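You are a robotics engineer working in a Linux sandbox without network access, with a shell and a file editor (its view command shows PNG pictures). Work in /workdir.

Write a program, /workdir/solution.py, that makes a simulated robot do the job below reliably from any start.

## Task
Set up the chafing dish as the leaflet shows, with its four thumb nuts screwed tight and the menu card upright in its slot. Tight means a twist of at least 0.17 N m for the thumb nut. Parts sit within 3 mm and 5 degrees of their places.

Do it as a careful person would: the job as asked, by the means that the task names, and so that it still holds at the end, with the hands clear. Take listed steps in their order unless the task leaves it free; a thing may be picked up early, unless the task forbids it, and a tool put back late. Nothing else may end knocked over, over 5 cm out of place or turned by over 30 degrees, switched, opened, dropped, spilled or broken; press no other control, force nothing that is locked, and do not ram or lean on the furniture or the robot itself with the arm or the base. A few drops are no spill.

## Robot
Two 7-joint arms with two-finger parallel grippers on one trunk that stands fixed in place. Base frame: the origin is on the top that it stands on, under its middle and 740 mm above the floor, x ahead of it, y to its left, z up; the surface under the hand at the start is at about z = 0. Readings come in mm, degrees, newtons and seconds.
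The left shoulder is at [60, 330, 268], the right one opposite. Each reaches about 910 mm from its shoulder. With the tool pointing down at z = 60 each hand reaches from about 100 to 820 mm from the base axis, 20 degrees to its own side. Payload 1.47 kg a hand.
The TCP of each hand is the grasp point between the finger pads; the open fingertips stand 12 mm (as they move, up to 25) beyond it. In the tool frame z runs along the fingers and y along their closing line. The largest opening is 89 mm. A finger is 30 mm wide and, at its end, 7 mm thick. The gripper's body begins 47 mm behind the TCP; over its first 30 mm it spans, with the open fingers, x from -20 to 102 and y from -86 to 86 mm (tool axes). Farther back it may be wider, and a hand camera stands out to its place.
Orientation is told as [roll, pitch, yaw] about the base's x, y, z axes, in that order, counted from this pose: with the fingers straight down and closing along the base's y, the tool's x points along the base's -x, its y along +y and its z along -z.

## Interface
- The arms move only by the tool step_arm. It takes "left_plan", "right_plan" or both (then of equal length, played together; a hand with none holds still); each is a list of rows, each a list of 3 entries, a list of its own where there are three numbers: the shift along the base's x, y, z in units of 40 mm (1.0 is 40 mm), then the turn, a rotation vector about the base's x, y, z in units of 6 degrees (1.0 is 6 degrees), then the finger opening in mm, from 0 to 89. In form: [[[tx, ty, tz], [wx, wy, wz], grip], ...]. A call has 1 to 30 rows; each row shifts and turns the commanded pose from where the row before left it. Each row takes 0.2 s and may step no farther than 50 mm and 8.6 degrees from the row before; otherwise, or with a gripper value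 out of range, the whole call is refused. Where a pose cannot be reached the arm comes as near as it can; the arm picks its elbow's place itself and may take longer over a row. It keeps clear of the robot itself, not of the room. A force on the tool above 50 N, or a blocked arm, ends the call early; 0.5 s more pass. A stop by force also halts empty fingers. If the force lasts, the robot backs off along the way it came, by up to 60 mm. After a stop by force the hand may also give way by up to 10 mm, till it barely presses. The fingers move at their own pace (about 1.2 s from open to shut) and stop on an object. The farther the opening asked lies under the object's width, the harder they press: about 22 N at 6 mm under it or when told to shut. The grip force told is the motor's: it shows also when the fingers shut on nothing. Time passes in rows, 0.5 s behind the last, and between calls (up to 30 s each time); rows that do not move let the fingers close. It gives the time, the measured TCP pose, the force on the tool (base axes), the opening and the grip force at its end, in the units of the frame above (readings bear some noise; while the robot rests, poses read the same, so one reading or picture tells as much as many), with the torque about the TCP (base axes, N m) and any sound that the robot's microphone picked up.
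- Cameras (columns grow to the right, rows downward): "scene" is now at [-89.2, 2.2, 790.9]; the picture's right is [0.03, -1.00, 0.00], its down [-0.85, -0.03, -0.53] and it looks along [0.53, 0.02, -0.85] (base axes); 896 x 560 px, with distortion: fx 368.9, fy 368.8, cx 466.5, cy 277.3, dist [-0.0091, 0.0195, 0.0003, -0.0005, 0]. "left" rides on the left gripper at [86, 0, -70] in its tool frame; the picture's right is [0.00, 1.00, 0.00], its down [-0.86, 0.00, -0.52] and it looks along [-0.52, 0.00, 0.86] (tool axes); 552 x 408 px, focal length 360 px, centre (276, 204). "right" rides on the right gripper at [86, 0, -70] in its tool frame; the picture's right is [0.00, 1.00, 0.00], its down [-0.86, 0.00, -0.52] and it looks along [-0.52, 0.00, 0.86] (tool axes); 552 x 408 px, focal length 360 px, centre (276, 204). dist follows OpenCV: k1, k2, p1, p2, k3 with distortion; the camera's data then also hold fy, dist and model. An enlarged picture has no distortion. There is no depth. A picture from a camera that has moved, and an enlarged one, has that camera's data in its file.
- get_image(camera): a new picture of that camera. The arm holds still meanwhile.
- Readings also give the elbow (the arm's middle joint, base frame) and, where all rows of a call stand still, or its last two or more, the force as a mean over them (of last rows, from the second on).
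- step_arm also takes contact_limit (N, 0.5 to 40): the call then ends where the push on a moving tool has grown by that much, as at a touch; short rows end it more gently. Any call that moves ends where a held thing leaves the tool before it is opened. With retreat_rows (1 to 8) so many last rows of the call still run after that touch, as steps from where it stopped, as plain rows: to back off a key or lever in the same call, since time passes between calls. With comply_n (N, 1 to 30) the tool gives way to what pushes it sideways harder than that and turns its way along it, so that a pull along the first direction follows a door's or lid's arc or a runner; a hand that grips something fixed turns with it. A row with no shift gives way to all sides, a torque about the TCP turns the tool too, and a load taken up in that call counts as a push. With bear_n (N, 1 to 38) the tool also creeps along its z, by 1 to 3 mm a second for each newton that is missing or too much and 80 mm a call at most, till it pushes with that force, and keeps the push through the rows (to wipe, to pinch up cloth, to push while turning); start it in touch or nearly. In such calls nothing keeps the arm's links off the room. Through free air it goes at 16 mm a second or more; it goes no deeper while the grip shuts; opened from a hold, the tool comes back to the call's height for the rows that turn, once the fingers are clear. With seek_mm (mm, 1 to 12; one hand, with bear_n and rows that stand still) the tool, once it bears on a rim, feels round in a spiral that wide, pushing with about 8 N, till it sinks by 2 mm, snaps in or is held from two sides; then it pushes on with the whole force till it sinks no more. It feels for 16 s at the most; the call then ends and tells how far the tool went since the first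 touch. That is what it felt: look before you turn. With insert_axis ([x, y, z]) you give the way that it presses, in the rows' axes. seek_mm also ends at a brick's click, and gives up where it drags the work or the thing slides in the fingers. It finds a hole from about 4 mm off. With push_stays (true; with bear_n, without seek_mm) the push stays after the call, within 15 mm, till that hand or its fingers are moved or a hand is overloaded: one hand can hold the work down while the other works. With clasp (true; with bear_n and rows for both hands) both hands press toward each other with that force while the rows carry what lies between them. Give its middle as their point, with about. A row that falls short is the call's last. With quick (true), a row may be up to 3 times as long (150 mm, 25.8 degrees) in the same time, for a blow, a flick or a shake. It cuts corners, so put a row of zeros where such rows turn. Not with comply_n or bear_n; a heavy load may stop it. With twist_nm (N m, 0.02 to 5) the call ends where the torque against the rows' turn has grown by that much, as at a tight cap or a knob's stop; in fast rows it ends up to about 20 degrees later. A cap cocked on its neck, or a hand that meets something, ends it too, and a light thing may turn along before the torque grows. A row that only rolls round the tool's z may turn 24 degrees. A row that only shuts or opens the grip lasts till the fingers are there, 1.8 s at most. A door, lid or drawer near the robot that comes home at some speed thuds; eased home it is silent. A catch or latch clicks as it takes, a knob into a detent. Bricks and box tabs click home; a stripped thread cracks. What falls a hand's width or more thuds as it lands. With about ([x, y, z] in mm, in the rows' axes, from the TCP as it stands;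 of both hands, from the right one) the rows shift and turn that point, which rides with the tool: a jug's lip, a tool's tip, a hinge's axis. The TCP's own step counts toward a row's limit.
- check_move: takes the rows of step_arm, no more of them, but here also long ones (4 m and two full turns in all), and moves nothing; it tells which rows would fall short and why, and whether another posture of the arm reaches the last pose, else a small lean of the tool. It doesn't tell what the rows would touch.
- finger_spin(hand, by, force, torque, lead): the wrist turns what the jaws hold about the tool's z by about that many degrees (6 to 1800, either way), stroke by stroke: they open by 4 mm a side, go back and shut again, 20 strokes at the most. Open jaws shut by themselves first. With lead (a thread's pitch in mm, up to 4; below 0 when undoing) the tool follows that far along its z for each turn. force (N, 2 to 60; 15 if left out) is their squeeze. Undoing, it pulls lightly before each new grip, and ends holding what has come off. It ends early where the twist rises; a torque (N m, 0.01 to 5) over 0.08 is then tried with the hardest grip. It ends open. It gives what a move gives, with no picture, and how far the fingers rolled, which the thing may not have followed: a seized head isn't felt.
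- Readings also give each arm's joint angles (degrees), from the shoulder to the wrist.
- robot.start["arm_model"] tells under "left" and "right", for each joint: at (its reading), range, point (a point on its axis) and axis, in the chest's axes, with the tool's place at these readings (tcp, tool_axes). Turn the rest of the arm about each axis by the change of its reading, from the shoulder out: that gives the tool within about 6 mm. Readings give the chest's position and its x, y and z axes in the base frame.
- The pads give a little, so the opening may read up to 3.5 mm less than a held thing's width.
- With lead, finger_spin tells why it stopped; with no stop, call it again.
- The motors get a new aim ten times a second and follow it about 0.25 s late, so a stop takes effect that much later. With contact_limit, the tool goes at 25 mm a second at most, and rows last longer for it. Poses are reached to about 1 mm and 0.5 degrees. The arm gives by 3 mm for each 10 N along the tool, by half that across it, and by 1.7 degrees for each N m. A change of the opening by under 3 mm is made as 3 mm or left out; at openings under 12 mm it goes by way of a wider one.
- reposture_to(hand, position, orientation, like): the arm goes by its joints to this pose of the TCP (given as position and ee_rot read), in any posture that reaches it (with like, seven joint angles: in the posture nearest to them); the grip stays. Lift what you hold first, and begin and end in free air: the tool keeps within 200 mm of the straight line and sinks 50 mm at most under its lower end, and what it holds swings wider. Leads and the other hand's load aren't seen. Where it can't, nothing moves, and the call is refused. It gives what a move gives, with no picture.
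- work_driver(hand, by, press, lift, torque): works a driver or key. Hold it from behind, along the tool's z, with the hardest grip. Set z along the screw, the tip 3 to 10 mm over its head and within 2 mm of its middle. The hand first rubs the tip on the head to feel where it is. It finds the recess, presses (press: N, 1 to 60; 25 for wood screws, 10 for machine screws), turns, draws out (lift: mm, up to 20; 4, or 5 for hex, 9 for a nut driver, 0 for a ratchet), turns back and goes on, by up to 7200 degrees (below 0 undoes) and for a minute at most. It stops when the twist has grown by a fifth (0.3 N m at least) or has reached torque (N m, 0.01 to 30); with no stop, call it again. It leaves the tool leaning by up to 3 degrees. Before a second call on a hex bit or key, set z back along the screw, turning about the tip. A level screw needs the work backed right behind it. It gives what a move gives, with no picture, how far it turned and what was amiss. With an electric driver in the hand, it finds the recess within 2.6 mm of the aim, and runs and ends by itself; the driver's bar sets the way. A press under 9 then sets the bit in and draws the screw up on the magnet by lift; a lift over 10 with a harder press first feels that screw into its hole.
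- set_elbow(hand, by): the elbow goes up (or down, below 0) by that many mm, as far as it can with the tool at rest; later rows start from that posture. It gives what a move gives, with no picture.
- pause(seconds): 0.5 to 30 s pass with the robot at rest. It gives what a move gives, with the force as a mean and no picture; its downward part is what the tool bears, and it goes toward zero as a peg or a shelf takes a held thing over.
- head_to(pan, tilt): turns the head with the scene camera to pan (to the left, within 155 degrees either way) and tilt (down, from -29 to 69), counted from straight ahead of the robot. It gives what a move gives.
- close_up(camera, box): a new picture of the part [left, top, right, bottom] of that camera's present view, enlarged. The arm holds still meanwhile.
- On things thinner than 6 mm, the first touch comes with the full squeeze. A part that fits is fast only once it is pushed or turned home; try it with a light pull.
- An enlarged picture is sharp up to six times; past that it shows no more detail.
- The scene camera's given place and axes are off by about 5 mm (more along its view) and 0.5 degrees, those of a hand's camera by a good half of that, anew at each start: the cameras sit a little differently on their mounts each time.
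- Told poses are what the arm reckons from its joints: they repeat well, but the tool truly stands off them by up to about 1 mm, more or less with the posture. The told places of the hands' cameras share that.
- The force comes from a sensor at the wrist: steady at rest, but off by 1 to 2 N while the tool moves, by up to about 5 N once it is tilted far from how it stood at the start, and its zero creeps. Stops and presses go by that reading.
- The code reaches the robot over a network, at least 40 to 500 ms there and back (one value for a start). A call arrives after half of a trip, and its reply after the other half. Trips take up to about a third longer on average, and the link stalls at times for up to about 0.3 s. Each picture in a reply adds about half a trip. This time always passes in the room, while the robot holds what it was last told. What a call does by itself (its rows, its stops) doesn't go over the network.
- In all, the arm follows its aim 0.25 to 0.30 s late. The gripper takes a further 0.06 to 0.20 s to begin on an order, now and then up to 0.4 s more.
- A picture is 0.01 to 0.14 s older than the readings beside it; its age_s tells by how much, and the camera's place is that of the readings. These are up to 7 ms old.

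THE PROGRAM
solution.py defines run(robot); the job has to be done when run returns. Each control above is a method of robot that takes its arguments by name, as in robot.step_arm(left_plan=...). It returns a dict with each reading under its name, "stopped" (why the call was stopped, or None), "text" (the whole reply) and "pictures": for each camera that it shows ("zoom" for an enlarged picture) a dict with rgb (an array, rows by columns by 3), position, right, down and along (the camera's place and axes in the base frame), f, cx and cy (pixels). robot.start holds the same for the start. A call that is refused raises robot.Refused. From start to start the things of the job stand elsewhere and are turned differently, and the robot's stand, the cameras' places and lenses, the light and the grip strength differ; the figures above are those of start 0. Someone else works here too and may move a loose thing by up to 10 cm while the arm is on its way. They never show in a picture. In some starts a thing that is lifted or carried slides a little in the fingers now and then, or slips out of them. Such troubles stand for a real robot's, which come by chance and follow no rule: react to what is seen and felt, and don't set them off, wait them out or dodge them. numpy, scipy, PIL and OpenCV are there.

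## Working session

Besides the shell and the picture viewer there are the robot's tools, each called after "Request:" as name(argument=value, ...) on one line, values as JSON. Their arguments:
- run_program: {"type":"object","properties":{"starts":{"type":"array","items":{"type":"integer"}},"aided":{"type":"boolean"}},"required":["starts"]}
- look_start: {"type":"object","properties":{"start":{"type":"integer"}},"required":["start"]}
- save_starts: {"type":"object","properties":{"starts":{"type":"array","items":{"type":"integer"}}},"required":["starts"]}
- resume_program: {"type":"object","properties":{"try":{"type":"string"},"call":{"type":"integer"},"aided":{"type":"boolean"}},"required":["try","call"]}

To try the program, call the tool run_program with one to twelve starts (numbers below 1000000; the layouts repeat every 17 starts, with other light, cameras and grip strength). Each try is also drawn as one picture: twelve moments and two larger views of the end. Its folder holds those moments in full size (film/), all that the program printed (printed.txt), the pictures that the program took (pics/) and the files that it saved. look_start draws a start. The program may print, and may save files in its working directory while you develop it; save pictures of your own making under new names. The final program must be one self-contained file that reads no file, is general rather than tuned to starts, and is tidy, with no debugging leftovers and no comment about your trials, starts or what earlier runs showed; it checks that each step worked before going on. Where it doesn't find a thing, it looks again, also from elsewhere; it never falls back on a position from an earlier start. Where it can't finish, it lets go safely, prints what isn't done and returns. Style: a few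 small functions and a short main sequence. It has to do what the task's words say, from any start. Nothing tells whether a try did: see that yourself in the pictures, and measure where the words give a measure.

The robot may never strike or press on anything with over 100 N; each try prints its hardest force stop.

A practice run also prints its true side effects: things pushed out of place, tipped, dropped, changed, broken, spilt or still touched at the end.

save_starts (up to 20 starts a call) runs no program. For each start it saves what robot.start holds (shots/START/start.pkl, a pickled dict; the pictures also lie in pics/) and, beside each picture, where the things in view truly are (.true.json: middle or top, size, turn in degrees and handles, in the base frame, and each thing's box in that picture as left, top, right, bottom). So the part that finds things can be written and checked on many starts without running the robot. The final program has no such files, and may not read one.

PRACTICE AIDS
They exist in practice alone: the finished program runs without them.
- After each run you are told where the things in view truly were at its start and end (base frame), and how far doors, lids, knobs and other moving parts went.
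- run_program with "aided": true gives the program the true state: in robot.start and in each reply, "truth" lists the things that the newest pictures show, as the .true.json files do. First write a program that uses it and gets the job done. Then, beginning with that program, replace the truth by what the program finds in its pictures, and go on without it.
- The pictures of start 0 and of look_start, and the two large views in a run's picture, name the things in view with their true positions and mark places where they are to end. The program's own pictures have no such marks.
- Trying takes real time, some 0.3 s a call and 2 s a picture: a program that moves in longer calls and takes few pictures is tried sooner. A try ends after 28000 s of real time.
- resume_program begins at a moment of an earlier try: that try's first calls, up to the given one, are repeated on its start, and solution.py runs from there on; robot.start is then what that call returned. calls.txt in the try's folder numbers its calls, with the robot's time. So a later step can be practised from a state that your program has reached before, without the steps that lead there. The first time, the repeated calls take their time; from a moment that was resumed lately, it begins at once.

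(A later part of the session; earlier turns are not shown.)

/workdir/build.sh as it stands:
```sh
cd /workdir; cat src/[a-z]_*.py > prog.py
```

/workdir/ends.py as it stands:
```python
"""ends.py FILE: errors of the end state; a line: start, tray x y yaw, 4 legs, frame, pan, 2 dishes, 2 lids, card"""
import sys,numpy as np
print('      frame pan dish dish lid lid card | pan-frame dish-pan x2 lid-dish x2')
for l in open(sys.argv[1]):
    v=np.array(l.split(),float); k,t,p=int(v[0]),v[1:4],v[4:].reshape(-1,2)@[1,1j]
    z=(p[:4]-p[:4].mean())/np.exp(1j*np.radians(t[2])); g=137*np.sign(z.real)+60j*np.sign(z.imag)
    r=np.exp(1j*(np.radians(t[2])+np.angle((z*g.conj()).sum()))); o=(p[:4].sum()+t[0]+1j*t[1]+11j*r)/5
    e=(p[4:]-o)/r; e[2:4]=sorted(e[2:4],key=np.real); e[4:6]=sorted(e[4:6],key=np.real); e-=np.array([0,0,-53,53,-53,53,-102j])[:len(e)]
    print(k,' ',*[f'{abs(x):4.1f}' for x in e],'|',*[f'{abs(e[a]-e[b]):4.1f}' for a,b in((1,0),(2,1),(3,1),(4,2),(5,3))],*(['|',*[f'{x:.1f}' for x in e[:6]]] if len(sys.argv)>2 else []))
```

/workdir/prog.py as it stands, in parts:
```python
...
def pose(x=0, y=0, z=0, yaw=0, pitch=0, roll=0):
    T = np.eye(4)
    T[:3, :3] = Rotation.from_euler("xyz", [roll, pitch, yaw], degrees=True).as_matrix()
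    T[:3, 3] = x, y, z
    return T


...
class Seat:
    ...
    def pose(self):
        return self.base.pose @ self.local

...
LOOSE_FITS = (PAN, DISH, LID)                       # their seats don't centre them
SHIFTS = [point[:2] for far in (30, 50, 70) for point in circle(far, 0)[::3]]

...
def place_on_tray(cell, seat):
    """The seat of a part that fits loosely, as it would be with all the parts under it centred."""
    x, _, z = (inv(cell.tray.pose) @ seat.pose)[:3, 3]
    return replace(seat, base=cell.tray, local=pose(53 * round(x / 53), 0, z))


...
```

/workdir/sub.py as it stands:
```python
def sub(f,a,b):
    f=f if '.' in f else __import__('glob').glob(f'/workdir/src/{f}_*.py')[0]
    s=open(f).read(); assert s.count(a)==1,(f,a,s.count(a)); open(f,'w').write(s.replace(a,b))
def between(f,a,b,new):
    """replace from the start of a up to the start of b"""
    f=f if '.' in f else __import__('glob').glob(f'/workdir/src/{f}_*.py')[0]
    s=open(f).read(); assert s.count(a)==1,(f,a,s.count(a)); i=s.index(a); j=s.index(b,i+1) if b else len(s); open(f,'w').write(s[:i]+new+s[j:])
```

```bash
cd /workdir && export OMP_NUM_THREADS=1 && cat pp.py; wc -l runs/054_start287/calls.txt; ls runs/054_start287/pics/*.png | wc -l; ls runs/054_start287 runs/054_start287/film; N=4 H=330 python pp.py 054_start287 1 60
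```

```text
"""pp.py RUN A B: list calls with camera; pp.py RUN m n1 n2..: montage of a pure run's pictures"""
import sys,glob,os,json,cv2,numpy as np
run=sys.argv[1]; calls=[l.split() for l in open(f'runs/{run}/calls.txt')]; pc=[int(c[0]) for c in calls if c[-1] in('close_up','get_image')]
fs=sorted((f for f in glob.glob(f'runs/{run}/pics/*.png') if '/000_' not in f),key=lambda f:int(os.path.basename(f).split('_')[0])); F=dict(zip(pc,fs))
if sys.argv[2]=='m':
    ims=[]; h=int(os.environ.get('H',340))
    for a in sys.argv[3:]:
        im=cv2.imread(F[int(a)]); im=cv2.resize(im,(im.shape[1]*h//im.shape[0],h),interpolation=cv2.INTER_AREA); cv2.putText(im,a,(4,16),0,.6,(0,255,255),2); ims.append(im)
    n=int(os.environ.get('N',3)); rows=[np.hstack(ims[i:i+n]) for i in range(0,len(ims),n)]; w=max(r.shape[1] for r in rows)
    cv2.imwrite('v/a.png',np.vstack([np.pad(r,((0,0),(0,w-r.shape[1]),(0,0))) for r in rows]))
else:
    print(*[f"{c[0]}{'H' if json.load(open(F[int(c[0])][:-3]+'json'))['position'][2]>700 else 'P'}" if int(c[0]) in F else c[-1][0] for c in calls if int(sys.argv[2])<=int(c[0])<=int(sys.argv[3])])
101 runs/054_start287/calls.txt
40
runs/054_start287:
calls.txt
film
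film.png
pics
printed.txt
solution.py

runs/054_start287/film:
00_0s.png
01_10s.png
02_26s.png
03_68s.png
04_82s.png
05_95s.png
06_112s.png
07_127s.png
08_144s.png
09_162s.png
10_181s.png
11_203s.png
s s h 4H r r s r r s 11H 12H 13H 14H 15H 16H r 18P r 20P r s r r 25P r 27P r s 30H 31H r r 34P r 36P r r 39P r s r r 44P r 46P r r s 50H 51H r r 54P r 56P r r 59P r
```

View /workdir/v/a.png

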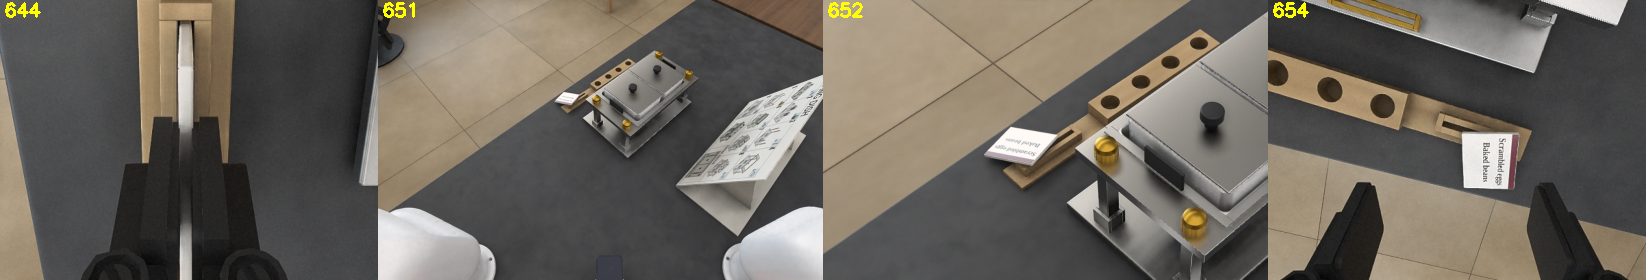

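```bash
cd /workdir && N=3 H=360 python pp.py 054_start287 m 11 18 20 25 27 34 36 44 46
```

```text
(no output)
```

View /workdir/v/a.png

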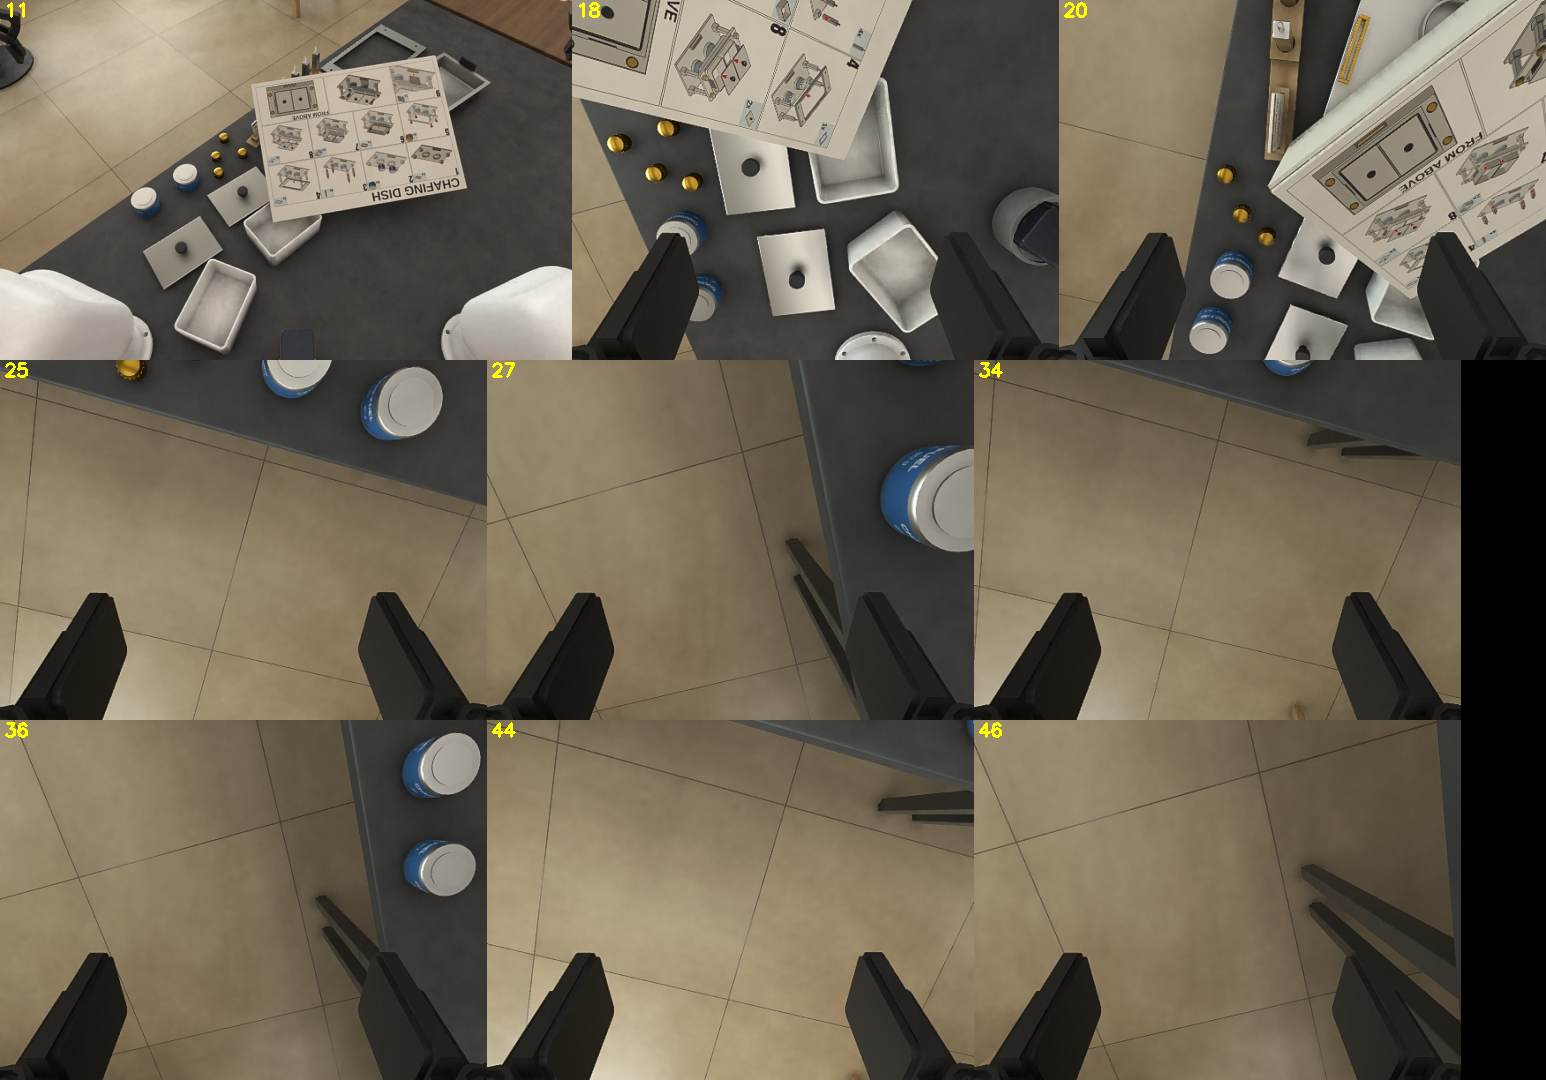

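View /workdir/runs/054_start287/film.png

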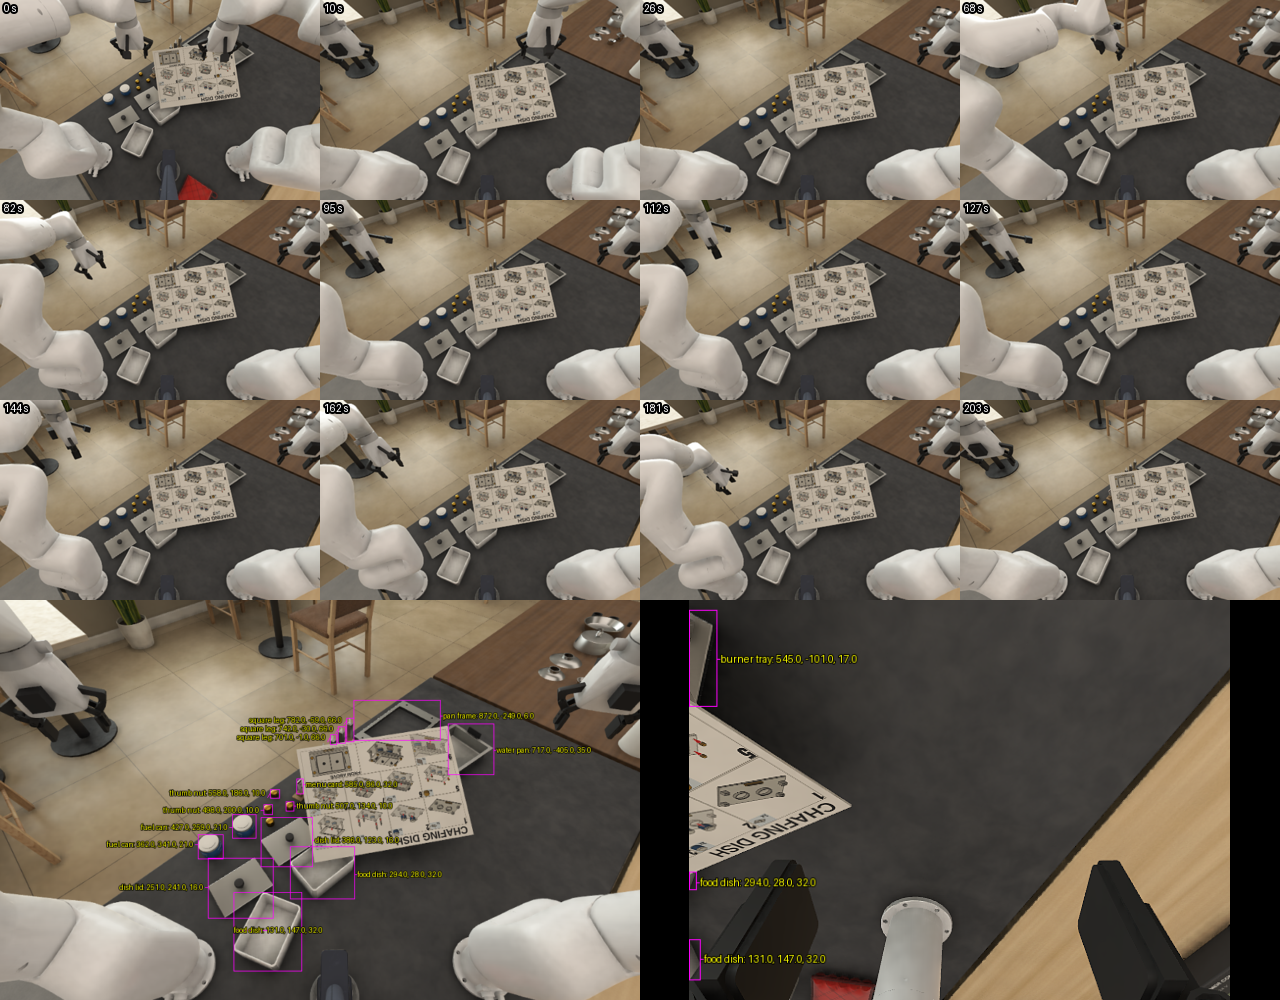

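```bash
cd /workdir && export OMP_NUM_THREADS=1 && for s in 282 285 288 289 292 293; do echo == $s; python t15.py 054_start$s 2>&1 | grep -v fit; done; python ends.py e054.txt v | grep -E "^(282|285|288|289|292|293)" | cut -d'|' -f3; cat src/e_robot.py | sed -n 1,400p | grep -n "def " 
```

```text
== 282
528  pan frame(-1.2 -0.3  0.2) pan( 0.0  0.3  0.6)
559 dish frame(-1.2  0.2  0.2) pan(-0.1 -0.4  0.4) dish(-0.7 -0.6 -0.0)
591 dish frame(-0.2 -0.7  0.3) pan(-0.9 -0.6  0.2) dish(-2.2 -0.2  0.2) dish(-0.0 -0.9  0.8)
621  lid frame( 0.1 -0.6  0.3) pan( 0.4  0.5  0.0) dish(-1.3 -0.3  0.2) lid(-1.3 -1.2  0.1) dish( 0.9 -0.8  0.9)
651  lid frame(-1.2 -0.0 -0.0) pan( 0.9  0.9  0.3) dish(-1.2 -0.3  0.2) lid(-1.4 -1.1  0.2) dish( 1.0 -0.9  0.9) lid( 0.7 -1.2  0.4)
== 285
497  pan frame(-0.4  0.4  0.4) pan(-0.1  0.3  0.7)
527 dish frame( 0.4  0.4  0.3) pan(-0.7 -0.6  0.5) dish(-0.6 -1.7  0.5)
579 dish frame(-1.0  0.4  0.4) pan( 0.8 -0.3  0.3) dish( 0.4 -1.3  0.4) dish(-1.5  0.7  0.4)
598 dish frame( 0.6  0.4  0.4) pan(-0.4 -0.4  0.5) dish( 0.2 -1.3  0.4) dish(-1.7  0.7  0.5)
612 dish frame( 1.0  0.5  0.4) pan( 0.4 -0.5  0.4) dish(-0.5  0.1  0.8) dish(-1.5  0.7  0.4)
646  lid frame(-0.5  0.5  0.4) pan( 0.3 -1.1  0.8) dish(-0.9  0.1  0.8) lid(-1.5 -1.0  0.3) dish(-1.7  0.7  0.4)
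677  lid frame(-0.5  0.4  0.4) pan( 0.8 -1.0  0.7) dish(-0.6  0.2  0.8) lid( 0.4 -0.8  0.4) dish(-1.3  0.7  0.4) lid(-1.1 -0.3  0.4)
== 288
564  pan frame( 0.6 -0.2 -0.1) pan( 1.0 -0.7  0.2)
600 dish frame(-0.2 -0.6 -0.1) pan( 1.0 -0.8 -0.1) dish(-0.1 -0.4 -0.1)
636 dish frame( 0.6 -0.9 -0.1) pan( 0.8 -1.0 -0.0) dish(-0.3 -0.7 -0.0) dish( 0.8 -0.6  0.1)
652 dish frame( 0.9 -1.2 -0.3) pan( 0.8 -1.6 -0.2) dish(-0.0 -0.8 -0.2) dish( 1.2 -1.1  0.1)
684  lid frame( 0.3 -0.9 -0.1) pan( 0.9 -1.4 -0.1) dish(-0.8 -0.8 -0.1) lid(-2.0  0.9  0.3) dish( 0.3 -0.9  0.2)
700  lid frame(-0.3 -1.0 -0.0) pan( 0.8 -1.3  0.0) dish(-1.4 -0.8 -0.0) lid(-2.5  0.8  0.4) dish(-0.2 -0.8  0.2)
717  lid frame( 0.4 -1.1 -0.3) pan( 2.5 -1.7 -0.3) dish(-0.6 -0.9 -0.2) lid( 0.7 -2.0 -0.1) dish( 0.5 -1.3  0.0)
731  lid frame( 0.6 -1.1 -0.3) pan( 3.1 -1.7 -0.3) dish(-0.5 -0.9 -0.2) lid( 0.8  0.9  0.1) dish( 0.7 -1.3 -0.0)
== 289
496  pan frame(-1.0 -0.3  0.3) pan(-0.3 -1.4  0.4)
529 dish frame(-1.1 -0.5  0.2) pan(-0.6 -1.6  0.1) dish(-0.1 -0.9  0.5)
561 dish frame(-0.2 -0.7  0.2) pan(-0.2 -1.3  0.4) dish(-1.2 -0.4  0.6) dish(-0.8 -1.0  0.5)
578 dish frame(-0.1 -0.4  0.3) pan( 0.7 -1.2  0.3) dish( 0.9 -0.2  0.0) dish( 0.0 -0.5  0.6)
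613  lid frame(-0.1 -0.3  0.3) pan( 0.7 -1.0  0.3) dish( 0.9 -0.1  0.0) lid(-1.0  0.3  0.1) dish( 0.1 -0.7  0.4)
642  lid frame( 0.1 -0.3  0.2) pan(-0.6 -0.6  0.4) dish( 0.7  0.0  0.0) lid(-1.3  0.4  0.1) dish(-0.1 -0.6  0.4) lid(-0.7 -0.4  0.4)
== 292
650  pan frame(-0.4  1.3  0.1) pan(-0.5  0.6 -0.2)
680 dish frame( 0.4  1.5  0.1) pan(-0.1  0.1 -0.2) dish(-0.4 -0.1 -0.2)
711 dish frame(-0.5  1.5  0.1) pan( 0.2  0.8 -0.2) dish(-1.0  0.7 -0.3) dish( 0.4  0.0  0.2)
746  lid frame(-0.2  1.4  0.1) pan( 0.4  0.7 -0.2) dish(-0.7  0.6 -0.3) lid(-0.8 -0.8 -0.1) dish( 0.4  0.7  0.3)
776  lid frame( 0.3  1.3  0.0) pan( 0.6  0.7 -0.2) dish(-0.5  0.6 -0.3) lid(-0.9 -0.8 -0.1) dish( 0.6  0.6  0.3) lid( 0.3 -1.5  0.3)
== 293
507  pan frame(-1.2  0.9  0.2) pan(-0.5  0.3 -0.0)
536 dish frame(-1.6  0.7  0.1) pan(-1.0 -0.0 -0.2) dish(-0.2 -1.1 -0.3)
570 dish frame(-0.0  0.0  0.1) pan(-0.1  0.2 -0.1) dish(-2.0 -1.9  0.3) dish(-0.8  0.2  0.3)
591 dish frame( 1.3  0.6  0.1) pan(-0.7  0.3 -0.4) dish(-1.5  0.2  0.1) dish( 0.4  0.3  0.4)
623  lid frame( 0.6  0.5 -0.0) pan(-1.5  0.4 -0.1) dish(-1.9  0.2  0.0) lid(-2.2 -0.7  0.0) dish( 1.0  0.2  0.3)
637  lid frame( 0.7  0.5 -0.0) pan(-0.7  0.5 -0.1) dish(-1.9  0.3  0.0) lid(-0.2 -0.5  0.2) dish( 1.0  0.3  0.3)
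667  lid frame( 0.2  0.5  0.0) pan(-0.9  0.6 -0.3) dish(-2.1  0.3  0.0) lid(-0.7 -0.5  0.3) dish( 0.8  0.3  0.3) lid(-1.6 -1.2  0.2)
681  lid frame( 0.3  0.5  0.0) pan(-1.1  0.8 -0.2) dish(-2.0  0.3  0.0) lid(-0.9 -0.4  0.3) dish( 0.9  0.3  0.3) lid(-0.6 -0.1  0.2)
 -0.2-0.9j -0.2-0.9j -0.9-1.3j -0.1-1.3j -1.6-2.0j 0.6-2.0j
 -0.4-0.2j -0.3-1.2j -0.9+1.0j -1.2+0.4j -0.6-1.0j -1.0-1.6j
 -1.1-0.5j 0.3-0.7j -0.1-2.7j -0.2-0.6j 0.8-0.7j 0.5+0.0j
 -0.8-0.7j -0.8-2.2j 1.3+0.6j 0.0-0.8j -0.8+0.0j -0.6-0.1j
 0.6+0.2j -0.1-0.5j -0.9-0.3j -0.0-0.1j -0.8-1.7j 0.1-2.9j
 -1.6+0.6j -1.0-0.1j 0.9-0.4j -0.1-0.1j -1.2-0.9j -1.5+0.0j
16:    def __init__(self, cell, name):
21:    def read(self, what):
25:    def tool(self):
29:    def joints(self):
33:    def gap(self):
37:    def solids(self):
42:    def fingers(self):
45:    def room(self, but=()):
49:    def order(self, control, **arguments):
57:    def slide(self, T, gap=None, pace=20, pivot=None, **options):
67:    def stay(self, count=1, gap=None, **options):
73:    def access(self, T, gap, rise, room, margin=0.3):
93:    def route(self, goal):
109:    def reposture(self, joints, halvings=2):
124:    def travel(self, goal):
132:    def parked(self):
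135:    def park(self):
140:    def look(self, points=None):
146:    def viewpoint(self, point, span, yaws=range(0, 360, 30), facing=(0, 0, 0)):
160:def zoom_box(eye, f, centre, size, points):
174:    def __init__(self, robot):
181:    def call(self, control, **arguments):
190:    def tray(self):
193:    def of(self, kind):
196:    def group(self, part):
200:    def solids(self, but=()):
203:    def park(self, but=None):
208:    def look(self, points):
```

```bash
cd /workdir && PYTHONPATH=. python - <<'EOF'
from sub import *
sub('h','''SHIFTS = [point''','''GLARE = 0.6                                         # the tray's bright outer edge seems this much farther out
SHIFTS = [point''')
sub('h','pose(53 * round(x / 53), 0, z)','pose(53 * round(x / 53), GLARE, z)')
EOF
sh build.sh && cp prog.py solution.py && diff solution.py solution_054.py; python -c "import solution" && cp solution.py solution_056.py
```

```text
1798d1797
< GLARE = 0.6                                         # the tray's bright outer edge seems this much farther out
1882c1881
<     return replace(seat, base=cell.tray, local=pose(53 * round(x / 53), GLARE, z))
---
>     return replace(seat, base=cell.tray, local=pose(53 * round(x / 53), 0, z))
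```

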